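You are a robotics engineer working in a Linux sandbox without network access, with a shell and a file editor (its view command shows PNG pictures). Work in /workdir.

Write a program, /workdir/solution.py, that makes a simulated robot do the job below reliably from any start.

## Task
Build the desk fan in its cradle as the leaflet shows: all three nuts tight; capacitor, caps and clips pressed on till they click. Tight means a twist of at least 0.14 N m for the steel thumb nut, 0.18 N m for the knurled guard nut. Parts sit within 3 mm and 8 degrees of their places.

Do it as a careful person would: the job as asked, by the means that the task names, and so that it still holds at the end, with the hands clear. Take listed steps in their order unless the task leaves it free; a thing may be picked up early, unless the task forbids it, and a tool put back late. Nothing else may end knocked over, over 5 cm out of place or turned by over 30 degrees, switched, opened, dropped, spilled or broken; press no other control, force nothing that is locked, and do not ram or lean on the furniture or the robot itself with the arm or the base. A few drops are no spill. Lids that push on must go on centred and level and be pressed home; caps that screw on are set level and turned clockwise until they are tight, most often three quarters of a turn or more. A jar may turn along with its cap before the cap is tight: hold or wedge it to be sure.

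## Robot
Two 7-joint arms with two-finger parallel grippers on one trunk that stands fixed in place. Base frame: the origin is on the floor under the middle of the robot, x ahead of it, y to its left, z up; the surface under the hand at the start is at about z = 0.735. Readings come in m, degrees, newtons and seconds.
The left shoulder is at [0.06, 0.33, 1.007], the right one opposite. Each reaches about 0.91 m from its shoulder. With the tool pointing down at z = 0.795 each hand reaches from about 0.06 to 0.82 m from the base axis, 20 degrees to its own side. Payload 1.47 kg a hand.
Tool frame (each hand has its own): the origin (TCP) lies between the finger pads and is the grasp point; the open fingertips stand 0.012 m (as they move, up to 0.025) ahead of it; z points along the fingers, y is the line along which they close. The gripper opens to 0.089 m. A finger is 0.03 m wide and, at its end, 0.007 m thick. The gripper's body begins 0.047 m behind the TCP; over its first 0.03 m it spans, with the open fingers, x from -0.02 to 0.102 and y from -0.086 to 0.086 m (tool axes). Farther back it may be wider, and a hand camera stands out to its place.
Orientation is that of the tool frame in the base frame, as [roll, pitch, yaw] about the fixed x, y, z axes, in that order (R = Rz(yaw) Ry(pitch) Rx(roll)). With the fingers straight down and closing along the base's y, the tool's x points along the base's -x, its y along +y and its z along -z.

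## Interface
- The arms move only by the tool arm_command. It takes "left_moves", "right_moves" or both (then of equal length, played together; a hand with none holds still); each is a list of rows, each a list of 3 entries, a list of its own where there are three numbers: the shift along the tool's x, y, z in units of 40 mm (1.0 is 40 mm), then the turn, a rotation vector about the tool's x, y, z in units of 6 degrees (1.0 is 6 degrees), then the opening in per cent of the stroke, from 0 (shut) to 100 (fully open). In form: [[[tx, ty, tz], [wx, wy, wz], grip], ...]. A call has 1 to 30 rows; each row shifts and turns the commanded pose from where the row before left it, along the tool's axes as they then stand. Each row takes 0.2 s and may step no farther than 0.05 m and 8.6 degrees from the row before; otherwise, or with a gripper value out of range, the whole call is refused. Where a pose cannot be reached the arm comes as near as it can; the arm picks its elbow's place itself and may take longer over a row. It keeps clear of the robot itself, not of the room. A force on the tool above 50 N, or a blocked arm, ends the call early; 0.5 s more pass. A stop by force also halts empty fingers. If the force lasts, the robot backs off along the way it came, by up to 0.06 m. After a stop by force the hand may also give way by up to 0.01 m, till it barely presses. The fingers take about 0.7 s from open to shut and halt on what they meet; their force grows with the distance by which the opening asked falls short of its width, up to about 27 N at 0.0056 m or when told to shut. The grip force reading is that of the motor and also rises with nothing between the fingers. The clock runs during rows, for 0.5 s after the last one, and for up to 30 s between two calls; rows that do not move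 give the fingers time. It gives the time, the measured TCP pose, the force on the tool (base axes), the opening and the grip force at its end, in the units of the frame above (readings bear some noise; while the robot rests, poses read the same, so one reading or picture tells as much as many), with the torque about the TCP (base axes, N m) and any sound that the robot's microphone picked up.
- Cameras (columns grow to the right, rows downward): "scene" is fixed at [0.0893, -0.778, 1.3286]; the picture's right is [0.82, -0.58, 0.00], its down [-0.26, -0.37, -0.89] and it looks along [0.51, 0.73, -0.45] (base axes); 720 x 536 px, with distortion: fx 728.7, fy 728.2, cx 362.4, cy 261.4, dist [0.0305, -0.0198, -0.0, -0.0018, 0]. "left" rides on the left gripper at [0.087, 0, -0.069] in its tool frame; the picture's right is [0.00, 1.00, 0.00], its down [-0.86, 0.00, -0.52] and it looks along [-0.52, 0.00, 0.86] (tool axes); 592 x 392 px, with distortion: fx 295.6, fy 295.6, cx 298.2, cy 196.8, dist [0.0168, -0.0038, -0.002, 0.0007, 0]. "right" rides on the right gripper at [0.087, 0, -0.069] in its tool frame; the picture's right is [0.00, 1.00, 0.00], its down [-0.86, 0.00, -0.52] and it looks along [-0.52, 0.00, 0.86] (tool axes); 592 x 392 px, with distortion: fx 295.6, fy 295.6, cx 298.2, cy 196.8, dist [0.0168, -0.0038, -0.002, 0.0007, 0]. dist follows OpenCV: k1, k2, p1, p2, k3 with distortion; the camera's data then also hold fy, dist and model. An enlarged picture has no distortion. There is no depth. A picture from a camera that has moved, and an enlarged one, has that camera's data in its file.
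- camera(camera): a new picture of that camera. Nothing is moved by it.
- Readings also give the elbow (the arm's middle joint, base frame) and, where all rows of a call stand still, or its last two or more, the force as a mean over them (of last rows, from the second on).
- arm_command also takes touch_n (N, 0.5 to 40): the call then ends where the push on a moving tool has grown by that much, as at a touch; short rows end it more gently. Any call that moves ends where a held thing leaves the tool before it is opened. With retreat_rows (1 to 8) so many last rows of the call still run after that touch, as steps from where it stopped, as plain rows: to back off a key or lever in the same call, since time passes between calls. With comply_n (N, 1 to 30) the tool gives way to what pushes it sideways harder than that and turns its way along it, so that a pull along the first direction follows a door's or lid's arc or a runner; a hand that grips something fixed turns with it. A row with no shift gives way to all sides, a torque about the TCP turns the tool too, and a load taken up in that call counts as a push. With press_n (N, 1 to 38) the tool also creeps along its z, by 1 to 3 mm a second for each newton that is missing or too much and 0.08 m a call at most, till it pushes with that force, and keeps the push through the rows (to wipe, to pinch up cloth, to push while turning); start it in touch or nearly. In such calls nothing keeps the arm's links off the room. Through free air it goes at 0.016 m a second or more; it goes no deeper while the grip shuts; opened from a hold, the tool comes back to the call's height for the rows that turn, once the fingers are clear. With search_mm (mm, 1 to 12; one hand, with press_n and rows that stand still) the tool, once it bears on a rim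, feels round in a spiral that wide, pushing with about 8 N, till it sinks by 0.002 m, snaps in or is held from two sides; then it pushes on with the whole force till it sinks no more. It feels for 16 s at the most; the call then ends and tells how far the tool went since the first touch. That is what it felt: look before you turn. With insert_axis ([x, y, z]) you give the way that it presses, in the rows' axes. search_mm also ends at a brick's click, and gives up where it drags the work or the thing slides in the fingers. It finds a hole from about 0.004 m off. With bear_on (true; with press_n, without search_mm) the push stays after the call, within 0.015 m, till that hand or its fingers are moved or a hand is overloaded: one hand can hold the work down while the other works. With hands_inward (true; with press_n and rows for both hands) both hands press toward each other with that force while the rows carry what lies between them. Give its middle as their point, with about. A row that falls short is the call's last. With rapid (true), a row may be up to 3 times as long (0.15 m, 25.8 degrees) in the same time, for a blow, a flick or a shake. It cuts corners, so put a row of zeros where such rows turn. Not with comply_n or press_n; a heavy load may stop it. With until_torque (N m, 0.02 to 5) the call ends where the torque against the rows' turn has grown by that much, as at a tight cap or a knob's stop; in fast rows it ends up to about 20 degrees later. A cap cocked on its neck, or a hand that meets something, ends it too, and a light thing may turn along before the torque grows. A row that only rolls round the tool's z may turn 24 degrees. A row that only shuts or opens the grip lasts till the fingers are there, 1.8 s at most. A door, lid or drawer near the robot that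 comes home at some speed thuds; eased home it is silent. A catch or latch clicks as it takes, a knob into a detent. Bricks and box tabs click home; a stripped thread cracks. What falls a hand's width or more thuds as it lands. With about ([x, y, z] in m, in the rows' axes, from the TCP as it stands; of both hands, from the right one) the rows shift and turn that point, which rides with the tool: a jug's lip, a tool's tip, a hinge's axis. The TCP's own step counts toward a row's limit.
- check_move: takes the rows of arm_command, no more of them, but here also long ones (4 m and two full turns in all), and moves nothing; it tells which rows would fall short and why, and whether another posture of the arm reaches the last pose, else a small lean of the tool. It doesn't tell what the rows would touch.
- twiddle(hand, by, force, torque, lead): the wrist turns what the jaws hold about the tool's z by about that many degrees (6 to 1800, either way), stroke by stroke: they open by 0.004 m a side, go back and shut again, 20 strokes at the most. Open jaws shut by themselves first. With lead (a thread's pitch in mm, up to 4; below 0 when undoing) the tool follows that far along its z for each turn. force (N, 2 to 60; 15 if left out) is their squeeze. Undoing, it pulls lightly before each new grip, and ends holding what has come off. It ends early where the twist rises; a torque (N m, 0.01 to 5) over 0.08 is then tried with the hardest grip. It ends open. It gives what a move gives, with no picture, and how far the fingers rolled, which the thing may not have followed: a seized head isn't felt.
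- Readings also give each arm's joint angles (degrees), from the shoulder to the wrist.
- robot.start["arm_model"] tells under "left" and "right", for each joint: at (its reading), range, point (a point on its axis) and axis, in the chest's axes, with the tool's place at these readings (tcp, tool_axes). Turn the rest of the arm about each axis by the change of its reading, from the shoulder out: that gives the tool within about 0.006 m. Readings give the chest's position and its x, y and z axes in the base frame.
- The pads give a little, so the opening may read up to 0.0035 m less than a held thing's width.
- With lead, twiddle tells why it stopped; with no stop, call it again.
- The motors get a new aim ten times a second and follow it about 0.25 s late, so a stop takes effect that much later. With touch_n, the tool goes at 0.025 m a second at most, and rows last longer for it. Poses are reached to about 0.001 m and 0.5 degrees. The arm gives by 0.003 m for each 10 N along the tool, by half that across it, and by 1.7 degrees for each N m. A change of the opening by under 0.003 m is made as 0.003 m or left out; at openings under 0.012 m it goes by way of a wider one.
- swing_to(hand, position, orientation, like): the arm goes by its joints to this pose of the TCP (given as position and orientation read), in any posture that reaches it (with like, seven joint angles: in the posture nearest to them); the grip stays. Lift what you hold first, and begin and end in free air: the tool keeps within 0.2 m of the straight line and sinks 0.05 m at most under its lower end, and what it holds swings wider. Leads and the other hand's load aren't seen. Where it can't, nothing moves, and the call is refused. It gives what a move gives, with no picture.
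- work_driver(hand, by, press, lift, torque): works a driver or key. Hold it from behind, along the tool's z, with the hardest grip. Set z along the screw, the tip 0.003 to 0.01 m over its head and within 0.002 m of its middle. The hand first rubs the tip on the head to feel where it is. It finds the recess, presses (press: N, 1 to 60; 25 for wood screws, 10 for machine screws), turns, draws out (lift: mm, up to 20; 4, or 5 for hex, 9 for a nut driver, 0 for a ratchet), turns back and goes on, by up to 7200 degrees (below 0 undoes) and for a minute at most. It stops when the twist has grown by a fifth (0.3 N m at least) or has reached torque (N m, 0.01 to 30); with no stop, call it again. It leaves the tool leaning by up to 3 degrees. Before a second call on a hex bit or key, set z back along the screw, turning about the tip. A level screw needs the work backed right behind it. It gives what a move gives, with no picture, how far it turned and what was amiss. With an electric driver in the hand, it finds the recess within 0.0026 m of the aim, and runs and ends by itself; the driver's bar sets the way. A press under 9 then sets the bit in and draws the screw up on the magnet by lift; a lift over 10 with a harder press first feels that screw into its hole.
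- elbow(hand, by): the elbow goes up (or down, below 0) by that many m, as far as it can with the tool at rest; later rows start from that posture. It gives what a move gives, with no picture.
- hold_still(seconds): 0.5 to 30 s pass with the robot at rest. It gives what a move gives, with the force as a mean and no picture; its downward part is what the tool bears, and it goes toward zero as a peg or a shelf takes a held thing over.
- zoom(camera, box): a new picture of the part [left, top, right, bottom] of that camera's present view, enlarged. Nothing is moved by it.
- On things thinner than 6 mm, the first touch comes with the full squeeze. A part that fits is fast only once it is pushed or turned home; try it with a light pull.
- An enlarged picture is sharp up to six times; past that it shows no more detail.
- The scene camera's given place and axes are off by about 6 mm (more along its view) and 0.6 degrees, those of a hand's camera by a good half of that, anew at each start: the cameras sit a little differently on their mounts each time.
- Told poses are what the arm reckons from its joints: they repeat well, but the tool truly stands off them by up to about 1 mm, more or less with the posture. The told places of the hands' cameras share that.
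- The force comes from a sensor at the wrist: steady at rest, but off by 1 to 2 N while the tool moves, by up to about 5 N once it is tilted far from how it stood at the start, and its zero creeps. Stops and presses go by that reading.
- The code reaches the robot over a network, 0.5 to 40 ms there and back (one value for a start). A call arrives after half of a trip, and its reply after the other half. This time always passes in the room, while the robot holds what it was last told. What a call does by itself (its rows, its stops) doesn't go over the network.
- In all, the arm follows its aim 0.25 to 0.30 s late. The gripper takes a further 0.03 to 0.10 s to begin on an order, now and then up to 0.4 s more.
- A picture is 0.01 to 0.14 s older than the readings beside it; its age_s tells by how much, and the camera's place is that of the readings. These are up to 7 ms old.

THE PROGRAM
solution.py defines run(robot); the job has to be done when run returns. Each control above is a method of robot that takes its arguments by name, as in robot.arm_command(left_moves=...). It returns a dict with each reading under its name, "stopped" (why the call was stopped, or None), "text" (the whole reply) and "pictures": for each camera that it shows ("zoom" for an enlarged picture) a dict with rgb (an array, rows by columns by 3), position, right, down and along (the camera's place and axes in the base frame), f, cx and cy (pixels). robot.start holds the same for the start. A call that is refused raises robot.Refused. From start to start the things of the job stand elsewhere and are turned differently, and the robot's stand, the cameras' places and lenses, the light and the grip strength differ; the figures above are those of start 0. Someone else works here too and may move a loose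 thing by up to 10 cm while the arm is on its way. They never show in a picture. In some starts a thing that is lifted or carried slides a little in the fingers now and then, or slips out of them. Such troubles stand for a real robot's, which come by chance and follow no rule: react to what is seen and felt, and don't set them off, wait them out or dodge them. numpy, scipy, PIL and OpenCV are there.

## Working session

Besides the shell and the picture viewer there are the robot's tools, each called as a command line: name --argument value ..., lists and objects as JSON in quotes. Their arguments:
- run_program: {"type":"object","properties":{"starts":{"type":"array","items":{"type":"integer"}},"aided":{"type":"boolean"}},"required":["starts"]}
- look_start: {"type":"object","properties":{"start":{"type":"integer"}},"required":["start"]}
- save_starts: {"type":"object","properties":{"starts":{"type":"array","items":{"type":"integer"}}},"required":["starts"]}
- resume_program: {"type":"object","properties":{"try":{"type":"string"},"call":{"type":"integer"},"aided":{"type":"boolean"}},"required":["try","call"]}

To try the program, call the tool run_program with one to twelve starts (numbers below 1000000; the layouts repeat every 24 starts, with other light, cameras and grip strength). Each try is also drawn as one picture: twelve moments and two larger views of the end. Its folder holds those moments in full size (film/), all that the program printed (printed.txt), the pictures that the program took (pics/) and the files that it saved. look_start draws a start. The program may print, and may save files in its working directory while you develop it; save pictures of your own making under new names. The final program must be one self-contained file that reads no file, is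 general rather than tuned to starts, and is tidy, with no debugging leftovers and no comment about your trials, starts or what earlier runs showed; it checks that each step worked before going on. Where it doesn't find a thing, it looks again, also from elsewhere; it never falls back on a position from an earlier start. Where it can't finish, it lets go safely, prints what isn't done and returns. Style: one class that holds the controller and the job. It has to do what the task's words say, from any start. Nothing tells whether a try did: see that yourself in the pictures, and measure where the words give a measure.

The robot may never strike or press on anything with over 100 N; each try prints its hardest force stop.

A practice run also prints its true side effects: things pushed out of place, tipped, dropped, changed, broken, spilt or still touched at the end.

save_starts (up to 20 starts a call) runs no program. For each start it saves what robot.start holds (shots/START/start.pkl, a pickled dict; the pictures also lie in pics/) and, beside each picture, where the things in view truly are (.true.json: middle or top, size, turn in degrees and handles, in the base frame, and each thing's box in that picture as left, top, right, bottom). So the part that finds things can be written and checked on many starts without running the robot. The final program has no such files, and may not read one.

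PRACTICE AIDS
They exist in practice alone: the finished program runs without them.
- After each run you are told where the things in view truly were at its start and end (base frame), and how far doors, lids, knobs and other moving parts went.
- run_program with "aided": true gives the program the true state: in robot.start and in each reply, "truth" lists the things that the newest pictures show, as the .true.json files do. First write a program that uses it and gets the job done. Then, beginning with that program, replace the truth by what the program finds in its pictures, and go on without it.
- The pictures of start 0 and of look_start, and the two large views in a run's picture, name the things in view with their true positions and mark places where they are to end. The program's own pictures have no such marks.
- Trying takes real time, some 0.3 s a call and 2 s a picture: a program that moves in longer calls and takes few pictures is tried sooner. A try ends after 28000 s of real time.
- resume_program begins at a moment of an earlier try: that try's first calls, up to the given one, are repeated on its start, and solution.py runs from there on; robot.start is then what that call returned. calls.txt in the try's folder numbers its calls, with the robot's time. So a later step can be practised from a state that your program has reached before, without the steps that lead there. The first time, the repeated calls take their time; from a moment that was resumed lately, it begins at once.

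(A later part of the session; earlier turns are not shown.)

```bash
cd /workdir; cat src/a_head.py src/b_shape.py src/c_hand.py src/d_parts.py
```

```text
"""Builds the desk fan in its cradle with two arms and their hand cameras.

Every part is found by colour, measured by fitting the edges of a small solid model to
enlarged pictures, measured again in the fingers, and set on its seat by feel.
Shapes are written in mm; everything else is in m, degrees and N.
"""
from functools import cache
from itertools import islice, product
from types import SimpleNamespace as Record

import cv2
import numpy as np
from scipy.ndimage import maximum_filter1d
from scipy.spatial import cKDTree
from scipy.spatial.transform import Rotation

MM = 0.001
TABLE = 0.735
UP = np.array([0.0, 0.0, 1.0])


# ---------------------------------------------------------------- frames

def frame(position=(0, 0, 0), axes=np.eye(3)):
    """A 4 x 4 pose."""
    pose = np.eye(4)
    pose[:3, :3], pose[:3, 3] = axes, position
    return pose


def turn(vector):
    """The matrix of a rotation vector in degrees."""
    return Rotation.from_rotvec(vector, degrees=True).as_matrix()


def rotation_vector(axes):
    return Rotation.from_matrix(axes[:3, :3]).as_rotvec(degrees=True)


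def upright(position, yaw=0.0):
    return frame(position, turn(yaw * UP))


def spun(yaw):
    return upright((0, 0, 0), yaw)


def inverse(pose):
    return frame(-pose[:3, 3] @ pose[:3, :3], pose[:3, :3].T)


def apply(pose, points):
    return np.asarray(points, float) @ pose[:3, :3].T + pose[:3, 3]


def shifted(pose, by):
    pose = pose.copy()
    pose[..., :3, 3] += by
    return pose


def turned(pose, vector, about):
    """The pose after a turn about a point, both given in the outer frame."""
    spin = turn(vector)
    return frame(about - spin @ about, spin) @ pose


def difference(start, end):
    """The shift (mm) and the turn (degrees) from one pose to another."""
    return np.r_[(end - start)[:3, 3] / MM, rotation_vector(end @ inverse(start))]


def nearest_between(start, end, pose):
    """The pose nearest to a given one on the straight way through two others."""
    way = difference(start, end)
    way *= way @ difference(start, pose) / max(way @ way, 1e-9)
    return frame(start[:3, 3] + way[:3] * MM, turn(way[3:]) @ start[:3, :3])


def wrap(angle, period=360.0):
    return (angle + period / 2) % period - period / 2


def bearing(vector):
    return np.degrees(np.arctan2(vector[..., 1], vector[..., 0]))


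def heading(angle):
    return turn(angle * UP)[:, 0]


def lean(axis, towards=UP):
    """The shortest rotation vector that takes `towards` to `axis`."""
    normal = np.cross(towards, axis)
    size = np.linalg.norm(normal)
    if size < 1e-9:
        return np.zeros(3) if axis @ towards > 0 else np.array([180.0, 0, 0])
    return normal / size * np.degrees(np.arctan2(size, axis @ towards))


def slant(pose):
    """The angle between a pose's z axis and the vertical."""
    return np.degrees(np.arccos(np.clip(pose[2, 2], -1, 1)))


# ---------------------------------------------------------------- solid models

def circle(radius, z, spacing=3.0, at=(0, 0), least=8):
    angle = np.linspace(0, 2 * np.pi, int(least + 2 * np.pi * radius / spacing), endpoint=False)
    return np.c_[at[0] + radius * np.cos(angle), at[1] + radius * np.sin(angle), np.full(len(angle), z)]


def shell(outline, at=(0, 0)):
    """Points on the surface that a (radius, height) outline sweeps."""
    return np.vstack([circle(*place, at=at) for a, b in zip(outline, outline[1:])
                      for place in np.linspace(a, b, int(2 + np.linalg.norm(np.subtract(a, b)) / 4))])


def lathe(outline, bore=0.0, bevel=0.0, at=(0, 0)):
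    """A turned piece from its (radius, height) outline, with a bore bevelled at both ends."""
    low, high = outline[0][1], outline[-1][1]
    rims = list(outline)
    if bore:
        rims += [(bore, high - bevel), (bore, low + bevel)]
        rims += [(bore + bevel, high), (bore + bevel, low)] if bevel else []
    points = np.vstack([circle(*rim, at=at, least=24) for rim in rims])
    tangents = np.cross(UP, points - [*at, 0])
    walls, tubes = [], []
    for (r0, z0), (r1, z1) in zip(outline, outline[1:]):
        if z1 > z0:
            tubes.append((*at, bore, min(r0, r1), z0, z1))
        if z1 - z0 > 2.9 and r0 == r1:
            walls += [(*at, r0, z) for z in np.linspace(z0, z1, int(5.3 + (z1 - z0) / 2.5))[1:-1]]
    return dict(points=points, tangents=tangents / np.linalg.norm(tangents, axis=1, keepdims=True),
                walls=walls, tubes=tubes, skin=shell([(bore, low), *outline, (bore, high)], at))


def hoop(radius, z, at=(0, 0)):
    """A round edge that hides nothing."""
    points = circle(radius, z, at=at, least=24)
    return dict(points=points, tangents=np.cross(UP, points - [*at, 0]) / radius)


def lines(ends):
    """Straight edges that hide nothing."""
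    points, tangents = [], []
    for start, end in ends:
        step = np.subtract(end, start)
        count = int(2.1 + np.linalg.norm(step) / 2.5)
        points.append(start + np.outer((np.arange(count) + 0.5) / count, step))
        tangents.append(np.tile(step / np.linalg.norm(step), (count, 1)))
    return dict(points=np.vstack(points), tangents=np.vstack(tangents))


def rectangle(x0, x1, y0, y1, z):
    corners = [(x0, y0, z), (x1, y0, z), (x1, y1, z), (x0, y1, z)]
    return [(corners[k], corners[k - 1]) for k in range(4)]


def crate(x0, x1, y0, y1, z0, z1, spacing=4.0):
    """Points on the faces of a box."""
    steps = [np.linspace(a, b, int(2 + (b - a) / spacing)) for a, b in ((x0, x1), (y0, y1), (z0, z1))]
    grid = np.stack(np.meshgrid(*steps), -1).reshape(-1, 3)
    return grid[np.any((grid == (x0, y0, z0)) | (grid == (x1, y1, z1)), axis=1)]


def block(x0, x1, y0, y1, z0, z1):
    low, high = (rectangle(x0, x1, y0, y1, z) for z in (z0, z1))
    return dict(lines(low + high + [(a[0], b[0]) for a, b in zip(low, high)]),
                boxes=[(x0, y0, z0, x1, y1, z1)], skin=crate(x0, x1, y0, y1, z0, z1))


def both_ways(x0, x1, *rest):
    return block(x0, x1, *rest), block(-x1, -x0, *rest)


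def solid(*pieces):
    """Joins pieces into one shape in m, without the edges that lie buried in another piece."""
    shape = Record()
    for key, width in (("points", 3), ("tangents", 3), ("walls", 4), ("tubes", 6), ("boxes", 6), ("skin", 3)):
        rows = np.vstack([np.reshape(piece.get(key, []), (-1, width)) for piece in pieces])
        setattr(shape, key, rows if key == "tangents" else rows * MM)
    keep = []
    for piece in (piece for piece in pieces if "points" in piece):
        height = piece["points"][:, 2]
        points = piece["points"] + np.outer(np.sign((height.min() + height.max()) / 2 - height), 0.05 * UP)
        buried = np.zeros(len(points), bool)
        for other in (other for other in pieces if other is not piece):
            for x, y, bore, radius, z0, z1 in other.get("tubes", []):
                out = np.hypot(points[:, 0] - x, points[:, 1] - y)
                buried |= (out > bore + 0.1) & (out < radius - 0.1) & (points[:, 2] > z0) & (points[:, 2] < z1)
            for box in other.get("boxes", []):
                buried |= np.all((points > box[:3]) & (points < box[3:]), axis=1)
        keep.append(~buried)
    keep = np.concatenate(keep)
    shape.points, shape.tangents = shape.points[keep], shape.tangents[keep]
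    shape.middle = np.array([0, 0, shape.skin[:, 2].max() / 2])
    shape.radius = np.linalg.norm(shape.skin - shape.middle, axis=1).max()
    return shape


def hidden(shape, points, eye, shrink=0.15 * MM):
    """Which points the shape hides from the eye, all in the shape's own frame."""
    ray = eye - points
    ray[np.abs(ray) < 1e-9] = 1e-9
    covered = np.zeros(len(points), bool)
    if len(shape.tubes):
        x, y, bore, radius, z0, z1 = shape.tubes.T
        cuts = [(z - points[:, 2:]) / ray[:, 2:] for z in (z0 + shrink, z1 - shrink)]
        enter, leave = np.maximum(np.minimum(*cuts), 0), np.minimum(np.maximum(*cuts), 1)
        px, py, rx, ry = points[:, :1] - x, points[:, 1:2] - y, ray[:, :1], ray[:, 1:2]
        nearest = np.clip(-(px * rx + py * ry) / (rx ** 2 + ry ** 2), enter, leave)
        near, first, last = ((px + t * rx) ** 2 + (py + t * ry) ** 2 for t in (nearest, enter, leave))
        covered |= np.any((leave > enter) & (near < (radius - shrink) ** 2)
                          & (np.maximum(first, last) > (bore + shrink * (bore > 0)) ** 2), axis=1)
    enter, leave = 0.0, 1.0
    for axis in range(3):
        cuts = [(side - points[:, axis, None]) / ray[:, axis, None]
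                for side in (shape.boxes[:, axis] + shrink, shape.boxes[:, axis + 3] - shrink)]
        enter, leave = np.maximum(enter, np.minimum(*cuts)), np.minimum(leave, np.maximum(*cuts))
    return covered | np.any(enter < leave, axis=1)


def inside(shape, points):
    """Which points lie well inside a shape."""
    return hidden(shape, points, points + 1e-6, shrink=MM)


def edges(shape, eye, thin=1):
    """The edge points that the eye sees and their directions, with the flanks of round pieces."""
    points, tangents = [shape.points], [shape.tangents]
    x, y, radius, z = shape.walls.T
    towards = np.arctan2(eye[1] - y, eye[0] - x)
    spread = np.arccos(np.minimum(radius / np.maximum(np.hypot(eye[0] - x, eye[1] - y), 1e-9), 1))
    for angle in (towards + spread, towards - spread):
        points.append(np.c_[x + radius * np.cos(angle), y + radius * np.sin(angle), z])
        tangents.append(np.tile(UP, (len(z), 1)))
    points, tangents = np.vstack(points)[::thin], np.vstack(tangents)[::thin]
    seen = ~hidden(shape, points, eye)
    return points[seen], tangents[seen]


# ---------------------------------------------------------------- arm and hand

STROKE = 0.0887
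WRIST_BACK, WRIST_SIDE, ARM_LENGTH = 0.247, 0.076, 0.642
PAD = 15 * MM
CAMERA = frame((0.08665, 0, -0.0696), turn([0, -31.15, 0]) @ turn(90 * UP))


def tip_reach(width):
    """How far the fingertips stand ahead of the TCP at an opening."""
    return np.interp(width / MM, [0, 11, 22, 31, 40, 51, 62, 75, 89],
                     [24.6, 25.1, 25.1, 24.8, 24.1, 22.8, 20.7, 17.2, 12.3]) * MM


@cache
def hand_boxes(width):
    """The hand as boxes (low corner, high corner) in the tool frame; the two pads come first."""
    half, tip = width / MM / 2, tip_reach(width) / MM
    finger = [(15, half, half + 7, tip - 40, tip), (9, half + 7, half + 13, tip - 45, tip - 8),
              (15, half, half + 19, -47, tip - 37), (8, half, half + 34, -60, tip - 47),
              (8, half, half + 51, -85, tip - 59)]
    boxes = [(-x, min(s * y0, s * y1), z0, x, max(s * y0, s * y1), z1)
             for x, y0, y1, z0, z1 in finger for s in (-1, 1)]
    boxes += [(-27, -53, -90, 27, 53, -45), (-40, -53, -300, 40, 53, -90), (-57, -16, -121, -27, 16, -81),
              (74, -16, -101, 104, 16, -65), (90, -16, -101, 113, 16, -76), (27, -7, -130, 90, 7, -85)]
    return np.array(boxes) * MM


def finger_shape(width):
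    """The fingers as a shape that hides things from the hand's camera."""
    return Record(tubes=[], boxes=hand_boxes(width)[:10] + np.array([-1, -0.4, -1, 1, 0.4, 0.6]) * MM)


def box_distance(boxes, points):
    """How far the nearest of the points is from each box; zero where one lies inside it."""
    square = sum((line - np.clip(line, boxes[:, axis, None], boxes[:, axis + 3, None])) ** 2
                 for axis, line in enumerate(np.ascontiguousarray(points.T)))
    return np.sqrt(square.min(1, initial=1))


@cache
def hand_skin(width):
    """Points on the hand's surface, in the tool frame."""
    return MM * np.vstack([crate(*box[[0, 3, 1, 4, 2, 5]], 15) for box in hand_boxes(width) / MM])


def tool_axes(azimuth, tilt=0.0):
    """Fingers down with the camera towards the azimuth; a tilt above zero lowers the camera."""
    return turn(azimuth * UP) @ np.diag([1.0, -1.0, -1.0]) @ turn([0, -tilt, 0])


def facing(point, azimuth, tilt, distance):
    """The tool pose from which the hand's camera looks at a point."""
    axes = tool_axes(azimuth, tilt)
    return frame(point - axes @ apply(CAMERA, distance * UP), axes)


def attitude(tool):
    """A tool's lean from straight down and its azimuth with that lean taken out."""
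    swing = lean(tool[:3, 2], -UP)
    return swing, bearing(turn(-swing) @ tool[:3, 0])


def wrist_line(shoulder, tool):
    return tool[..., :3, 3] - WRIST_BACK * tool[..., :3, 2] - shoulder


def stretch(shoulder, tool):
    """How long upper arm and forearm have to be together for a tool pose."""
    line = wrist_line(shoulder, tool)
    along = np.sum(line * tool[..., :3, 2], axis=-1)
    return np.hypot(along, np.sqrt(np.sum(line ** 2, axis=-1) - along ** 2) - WRIST_SIDE)


def wrist_turn(shoulder, tool):
    """About how far the last joint stands from the middle of its range."""
    return wrap(attitude(tool)[1] - bearing(wrist_line(shoulder, tool)))


def chain(model, angles):
    """Tool pose, joint points and joint axes in the chest frame."""
    pose, points, axes = np.eye(4), [], []
    for point, axis, angle in zip(np.array(model["point"]), np.array(model["axis"]), angles - model["at"]):
        points.append(apply(pose, point))
        axes.append(pose[:3, :3] @ axis)
        spin = cv2.Rodrigues(np.radians(angle) * axis / np.linalg.norm(axis))[0]
        pose = pose @ frame(point - spin @ point, spin)
    return pose @ frame(model["tcp"], np.transpose(model["tool_axes"])), np.array(points), np.array(axes)


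def solve_arm(model, goal):
    """Joint angles with the elbow up for a tool pose in the chest frame, or None."""
    shoulder, sense = np.array(model["point"][0]), np.sign(model["axis"][0][2])
    angles = np.array([sense * bearing(wrist_line(shoulder, goal)), 20, 0, 105, 0, 55,
                       -sense * wrist_turn(shoulder, goal)])
    free = [0, 1, 3, 4, 5, 6]
    for _ in range(50):
        pose, points, axes = chain(model, angles)
        error = np.r_[goal[:3, 3] - pose[:3, 3], 0.3 * np.radians(rotation_vector(goal @ inverse(pose)))]
        if np.linalg.norm(error) < 0.5 * MM:
            low, high = np.transpose(model["range"])
            return angles if np.all((angles > low + 8) & (angles < high - 8)) else None
        jacobian = np.c_[np.cross(axes, pose[:3, 3] - points), 0.3 * axes].T[:, free]
        step = np.degrees(jacobian.T @ np.linalg.solve(jacobian @ jacobian.T + 1e-4 * np.eye(6), error))
        angles[free] += step * min(1, 15 / np.abs(step).max())
    return None




# ---------------------------------------------------------------- the parts

def tube(radius, height, bore, bevel=0.75):
    return solid(lathe([(radius, 0), (radius, height)], bore, bevel))


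def cap(radius, shoulder, top_radius, height, bore, *more):
    return solid(lathe([(radius, 0), (radius, shoulder), (top_radius, height)]), hoop(bore, 0), *more)


def cradle_shape():
    studs = [lathe([(5.8, 21.7), (5.8, 41.3), (2.4, 41.3), (2.4, 85.4), (1.4, 87.9)], at=(x, 0)) for x in (-48, 48)]
    screws = [hoop(3.1, 17.1, (x, y)) for x in (-62, 62) for y in (-42, 58)]
    return solid(lathe([(27.7, 16), (27.7, 21.9)]), block(-55.6, 55.6, -7.5, 7.5, 16, 21.7),
                 lathe([(9.5, 21.9), (9.5, 27.3), (8.1, 28.1)]), block(-20.1, 20.1, 38.9, 61.1, 16, 22.5),
                 *studs, *screws, dict(skin=crate(-70, 70, -50, 65, 0, 16), boxes=[(-70, -50, 0, 70, 65, 15.9)]))


def stator_shape():
    body = lathe([(23.7, 0), (25.4, 2), (25.4, 8), (27.9, 8), (27.9, 28), (25.4, 28), (25.4, 34), (23.7, 36)], 20.6)
    ears = [lathe([(8.3, 8), (8.3, 28)], 2.9, 0.8, (x, 0)) for x in (-48, 48)]
    return solid(body, *ears, *both_ways(26, 44, -6.9, 6.9, 8, 28))


def rotor_shape():
    return solid(lathe([(4, 0), (4, 12), (6, 12), (6, 18), (16.7, 18), (16.7, 20.8), (16.7, 35.5), (16.7, 38.3),
                        (3.9, 38.3), (3.9, 93.3), (3.1, 93.3), (3.1, 118.5), (2, 120)]))


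def bell_shape():
    body = lathe([(27.9, 0), (27.9, 5), (12.8, 5), (12.8, 21), (19.6, 21), (19.6, 24), (9, 24), (9, 37.8),
                  (8, 39.3)], 4.2, 0.5)
    ears = [lathe([(8.3, 0), (8.3, 5)], 3.4, 0.6, (x, 0)) for x in (-48, 48)]
    return solid(body, *ears, *both_ways(26, 44, -6.9, 6.9, 0, 5), block(-13.4, 13.4, -6, 6, 24, 26))


def rear_guard_shape():
    pins = [lathe([(2.8, 28.9), (2.8, 42.4), (1.8, 44.4)], at=(x, 0)) for x in (-96, 96)]
    plate = lines(rectangle(-25.1, 25.1, -23.1, 23.1, 2.4) + rectangle(-13.65, 13.65, -9.43, 9.43, 2.4))
    return solid(lathe([(85.4, 17.4), (85.4, 29)], 81.8), plate, *pins, *both_ways(84, 105, -9, 9, 26, 28.9),
                 dict(skin=shell([(10, 0), (25, 0), (50, 4), (74, 11), (83, 19)])))


def front_guard_shape():
    ears = [lathe([(9, 0), (9, 2.7)], 3.5, 0.5, (x, 0)) for x in (-96.2, 96.2)]
    knob = lathe([(23.2, 25.5), (23.2, 28), (13.1, 28), (13.1, 37.2), (12, 38.7)])
    return solid(lathe([(85.9, 0), (85.9, 9)], 82.2), knob, *ears,
                 dict(skin=shell([(23, 28), (47, 25.5), (74, 18), (84, 9)])))


def propeller_shape():
    outline = np.array([(12, -8.5), (49.5, -28.3), (60, -24.6), (70, -4), (70, 4), (60, 24.6), (49.5, 28.5), (12, 8.5)])
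    outline = np.c_[outline, 8.8 - 0.225 * outline[:, 1]]
    inside = np.vstack([(1 - t) * outline[[0, -1]].mean(0) + t * lines(zip(outline, outline[1:]))["points"]
                        for t in np.linspace(0.1, 1, 10)])
    blades = [dict(lines(zip(blade, blade[1:])), skin=inside @ spin.T)
              for spin in (turn(angle * UP) for angle in (0, 120, 240)) for blade in [outline @ spin.T]]
    return solid(lathe([(13.9, 0), (13.9, 18)], 3.1, 0.5), *blades)


STANDING, LYING, UPSIDE_DOWN = (0, 0, 0), (0, 90, 0), (0, 180, 0)


def resting(kind, tipped, level=TABLE):
    """The pose of a part that lies on the bench, or at another level, after a turn."""
    axes = turn(tipped)
    return frame((level - (kind.shape.skin @ axes.T)[:, 2].min()) * UP, axes)


def loose(kind, pose, score):
    """A part that has been seen; it is `ready` once a way from there to its seat is known."""
    return Record(kind=kind, pose=pose, score=score, seated=False, ready=False)


def distinct(sightings):
    """The best of the sightings at each place, the best first."""
    found = []
    for thing in sorted(sightings, key=lambda thing: -thing.score):
        if all(np.linalg.norm(centre(other) - centre(thing)) > 1.3 * thing.kind.shape.radius for other in found):
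            found.append(thing)
    return found


def centre(thing):
    return apply(thing.pose, thing.kind.shape.middle)


def underside(thing):
    return apply(thing.pose, thing.kind.shape.skin)[:, 2].min()


def kind(name, shape, colour, spot, period=0, width=0, band=(0, 0), stem=(), **more):
    """A sort of part, which repeats every `period` degrees round its axis.

    Its colour shows on the circle `spot` (radius, height) and at the heights `stem` on its axis.
    Its edges show with some `clarity`. It is pinched where it is `width` wide, on the `band` of heights, with the
    fingertips at the band's foot and at least `bite` mm of it between the pads.
    """
    spot = MM * (circle(*spot, spacing=8, least=12) if len(spot) == 2 else spot)
    usual = dict(out=0.0, yaws=range(0, 360, 15), tilt=25, count=1, rests=[STANDING], clarity=1.0, bite=4.4)
    return Record(name=name, shape=shape, colour=colour, spot=spot, period=period,
                  trace=np.vstack([spot, np.outer(stem, MM * UP)]),
                  width=width * MM, band=np.multiply(band, MM), **{**usual, **more})


COLOURS = dict(  # ranges of hue (degrees), saturation and value
    steel=((0, 360), (0, 0.2), (0.3, 1)),
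    white=((0, 360), (0, 0.24), (0.55, 1)),
    black=((0, 360), (0, 0.3), (0, 0.58)),
    grey=((0, 360), (0, 0.25), (0.15, 1)),
    red=((340, 372), (0.4, 1), (0.25, 1)),
    orange=((12, 34), (0.28, 1), (0.3, 1)),
    bronze=((20, 54), (0.31, 1), (0.15, 1)),
    wood=((22, 48), (0.2, 0.65), (0.4, 1)),
    yellow=((43, 66), (0.45, 1), (0.35, 1)),
    green=((95, 150), (0.3, 1), (0.2, 1)),
    blue=((185, 220), (0.22, 1), (0.4, 1)))

CRADLE = kind("cradle", cradle_shape(), "steel", (19, 21.9), 360)
STAND = kind("wooden stand", tube(22, 16, 4.3, 0), "wood", (14, 16))
BUSH = kind("bronze bush", tube(7, 12, 4.3), "bronze", (5.8, 11.5), 0, 14, (7.3, 12))
RING = kind("oil wick ring", tube(17, 8, 10.9, 0), "yellow", (14, 7), 0, 34, (1.5, 8))
STATOR = kind("stator", stator_shape(), "orange", (23, 35), 180, 55.8, (11, 28))
ROTOR = kind("rotor", rotor_shape(), "grey", (9, 29), 0, 7.6, (66, 92), stem=range(45, 116, 5),
             tilt=61, rests=[STANDING, LYING], clarity=0.65, bite=12)
COLLAR = kind("thrust collar", tube(9, 10, 4.25), "red", (7, 9), 0, 18, (1.5, 10))
SLEEVE = kind("spacer sleeve", tube(6.3, 12, 3), "black", (4.5, 9), 0, 12.6, (2, 12), count=2)
BELL = kind("end bell", bell_shape(), "steel", (16.5, 23), 180, 18, (27.5, 38))
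NUT = kind("thumb nut", solid(lathe([(6, 0), (6, 3), (9.8, 3), (9.8, 12)], 2.9, 0.75)), "steel", (6.7, 11), 0,
           20, (2, 12), tilt=12, count=2)
CAPACITOR = kind("capacitor", solid(block(-17, 17, -8, 8, 0, 26)), "black", crate(-12, 12, -4, 4, 5, 21, 9),
                 180, 34, (10, 26), yaws=(90, 270), rests=[(90, 0, 0), STANDING])
REAR_GUARD = kind("rear guard", rear_guard_shape(), "white", (19.5, 2), 180, 5, (21, 29), out=83 * MM,
                  clarity=1.2)
GUARD_NUT = kind("guard nut", tube(17.6, 11, 9.4), "white", (13.5, 10), 0, 36, (2, 11), tilt=12)
PROPELLER = kind("propeller", propeller_shape(), "blue", (9, 16), 120, 28, (12.8, 18), bite=3.5)
SPINNER = kind("spinner cap", cap(11, 12.5, 9, 14.7, 3.2), "orange", (6, 10), 0, 22, (3, 12.5))
FRONT_GUARD = kind("front guard", front_guard_shape(), "white", (17, 27), 180, 26.2, (29.5, 37.5), clarity=1.2)
CLIP = kind("guard clip", cap(7.1, 13.4, 5.5, 15.8, 3), "green", (4, 11), 0, 14.2, (4, 13.4), count=2, clarity=0.8)
BADGE = kind("badge cap", cap(19, 12, 17, 14, 13.3, hoop(11, 14.3)), "blue", (15.5, 12), 0, 38, (2.5, 12))
LOOSE = [REAR_GUARD, FRONT_GUARD, PROPELLER, STATOR, BELL, STAND, BADGE, GUARD_NUT, RING, SPINNER, COLLAR, CLIP,
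         ROTOR, BUSH, NUT, CAPACITOR, SLEEVE]


def step(kind, seat, entry, yaw=0, host=CRADLE, release=None, finish=None):
    """One part's place in the cradle. Its base meets its peg or hole on `host` at the height `entry`."""
    return Record(kind=kind, seat=upright(np.multiply(seat, MM), yaw), entry=entry * MM, host=host,
                  release=(release or seat[2]) * MM, finish=finish)


JOB = [
    step(BUSH, (0, 0, 21.5), 28),
    step(RING, (0, 0, 21.5), 34),
    step(STATOR, (0, 0, 32.3), 80),
    step(ROTOR, (0, 0, 21.5), 69),
    step(COLLAR, (0, 0, 60), 142, host=ROTOR, release=73),
    step(SLEEVE, (48, 0, 60.3), 88),
    step(SLEEVE, (-48, 0, 60.3), 88),
    step(BELL, (0, 0, 72.3), 142, host=ROTOR),
    step(NUT, (48, 0, 77.3), 88, release=82, finish=0.14),
    step(NUT, (-48, 0, 77.3), 88, release=82, finish=0.14),
    step(CAPACITOR, (0, 50, 16), 23, release=18, finish="click"),
    step(REAR_GUARD, (0, 0, 96), 142),
    step(GUARD_NUT, (0, 0, 98.5), 142, release=106, finish=0.18),
    step(PROPELLER, (0, 0, 113), 142, yaw=180, host=ROTOR),
    step(SPINNER, (0, 0, 133), 142, host=PROPELLER, release=134, finish="click"),
    step(FRONT_GUARD, (0, 0, 125.3), 150, host=REAR_GUARD),
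    step(CLIP, (96, 0, 129.7), 141, host=REAR_GUARD, release=130.5, finish="click"),
    step(CLIP, (-96, 0, 129.7), 141, host=REAR_GUARD, release=130.5, finish="click"),
    step(BADGE, (0, 0, 154.7), 164, host=FRONT_GUARD, release=156, finish="click"),
]

BOARD = np.array([-70, -50, 0, 70, 65, 16]) * MM

# Room kept free of the hands, in the cradle's frame: the leaflet behind it and the neighbours' things at both sides.
LEAFLET = crate(-215, 215, 0, 0, 0, 290, 10) @ turn([18, 0, 0]).T + [0, -203, 0]
NEIGHBOURS = [(-620, -425, -220, -5, 0, 140), (-620, -440, -5, 150, 0, 40), (412, 640, -20, 210, 0, 30)]
KEEP_OUT = MM * np.vstack([LEAFLET] + [crate(*box, 10) for box in NEIGHBOURS])


def fouls(kind, grip, width, opening):
    """Whether the hand would meet the part elsewhere than with its pads."""
    skin = apply(inverse(grip), kind.shape.skin)
    return (box_distance(hand_boxes(min(opening, width + 2.5 * MM)), skin).min() == 0
            or box_distance(hand_boxes(opening), skin).min() < 0.3 * MM
            or box_distance(hand_boxes(width)[10:], skin).min() < 3 * MM)


def upended(kind):
    """The half turn that puts a part upside down in its own place."""
    return turned(np.eye(4), UPSIDE_DOWN, kind.shape.middle)


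def among(thing, *things):
    return any(thing is other for other in things)


def without(things, *gone):
    return [thing for thing in things if not among(thing, *gone)]


def reversible(kind):
    """Whether a part looks the same upside down."""
    return among(kind, BUSH, RING, STATOR, COLLAR, SLEEVE, CAPACITOR, GUARD_NUT)


def tumbles(kind):
    """The ways in which a part may rest on the bench after a fall."""
    if among(kind, NUT, SPINNER, CLIP, BADGE):
        return [STANDING, LYING, UPSIDE_DOWN]
    if among(kind, BUSH, COLLAR, SLEEVE, GUARD_NUT):
        return [STANDING, LYING]
    return kind.rests + [LYING] * (kind is CAPACITOR)


def attitudes(kind):
    """Turns that cover the ways in which a part may lie on other things."""
    pace = 30 if kind.shape.radius < 0.025 else 15
    most = 45 if kind.shape.radius > 0.065 else 90 if reversible(kind) or kind is ROTOR else 180
    return [turn(tilt * heading(side)) @ turn(yaw * UP) for tilt in range(0, most + 1, pace)
            for side in np.linspace(0, 360, int(1 + 359 * np.sin(np.radians(tilt)) / pace), endpoint=False)
            for yaw in range(0, kind.period or 1, 30)]


def slides(kind):
    """How a part may slide in the fingers: along the tool's x and z (mm), round its y and round the part's own axis."""
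    depths = np.arange(-5, max(np.ptp(kind.band) / MM, 5) + 1, 5)
    return [*product((0, -4, 4), depths, (0, -10, 10), [0]),
            *product([0], (0, 12), range(-65, 66, 6) if kind is ROTOR else [], [0]),
            *product([0], (0, 5), [0], twists(kind)[1:])]


def twists(kind):
    """Turns round its own axis that would show on a part; none comes first."""
    return sorted(range(-35, 36, 7), key=abs) if kind.period else [0]


def holds(kind, final, tipped):
    """Where a part can be pinched: each hold's frame in the part, width, band of heights, tilts and cost.

    Only the first does for the final place. A part that is `tipped` over may be taken from its base or by its ends.
    """
    tilts = [tilt for tilt in range(-96, 97, 12) if not final or abs(tilt) <= kind.tilt]
    across, height = 2 * kind.shape.skin[:, 0].max(), 2 * kind.shape.middle[2]
    found = [(np.eye(4), kind.width, kind.band, tilts, 0)]
    if final:
        return found
    if kind is ROTOR:
        return found + [(frame(0.028 * UP, turn(rest)), across, (-0.01, 0.01), tilts, -3)
                        for rest in (STANDING, UPSIDE_DOWN)]
    if kind is CAPACITOR:
        found.append((spun(90), 16 * MM, kind.band, tilts, 2))
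    if tipped:
        found += [(upended(kind) @ place, *rest) for place, *rest in found]
    if tipped and LYING in tumbles(kind):
        found += [(frame(kind.shape.middle, turn([side, 0, 0])), height, (2 * MM - across / 2, across / 2),
                   tilts if kind.period else [0], 3) for side in (-90, 90)]
    return found


def pinches(kind, final, tipped):
    """Ways to pinch a part, the soundest first. Each has tool poses in the part's frame, one for each side."""
    ways, spins = [], np.array([spun(yaw) for yaw in kind.yaws])
    for place, width, (low, high), tilts, usual in holds(kind, final, tipped):
        floors = {low} if final or low > 0.011 else {low, low + 3 * MM, 1.5 * MM, -4 * MM, -9 * MM}
        for tilt, offset, floor, out in product(tilts, (0, -4, 4, -8, 8, -12, 12), floors, {kind.out, -kind.out}):
            axes, tip = tool_axes(0, tilt), tip_reach(width)
            grip = frame((offset * MM, out, floor + PAD * abs(axes[2, 0])) - tip * axes[:, 2], axes)
            line = apply(inverse(grip), np.outer(np.arange(max(floor, min(low, 0)), high, 0.5 * MM), UP))
            contact = np.sum((np.abs(line[:, 0]) < PAD - 3.5 * MM + 2 * MM * (not final)) & (line[:, 2] < tip)) / 2
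            if contact >= kind.bite * (1 if final else 0.65):
                cost = usual + abs(tilt) / 12 + abs(offset) / 6 + (floor != low)
                cost += 12 / contact + 6 * (contact < kind.bite)
                ways.append(Record(cost=cost, tilt=tilt, offset=offset, floor=floor, width=width,
                                   grips=spins @ place @ grip))
    return sorted(ways, key=lambda way: way.cost)
```

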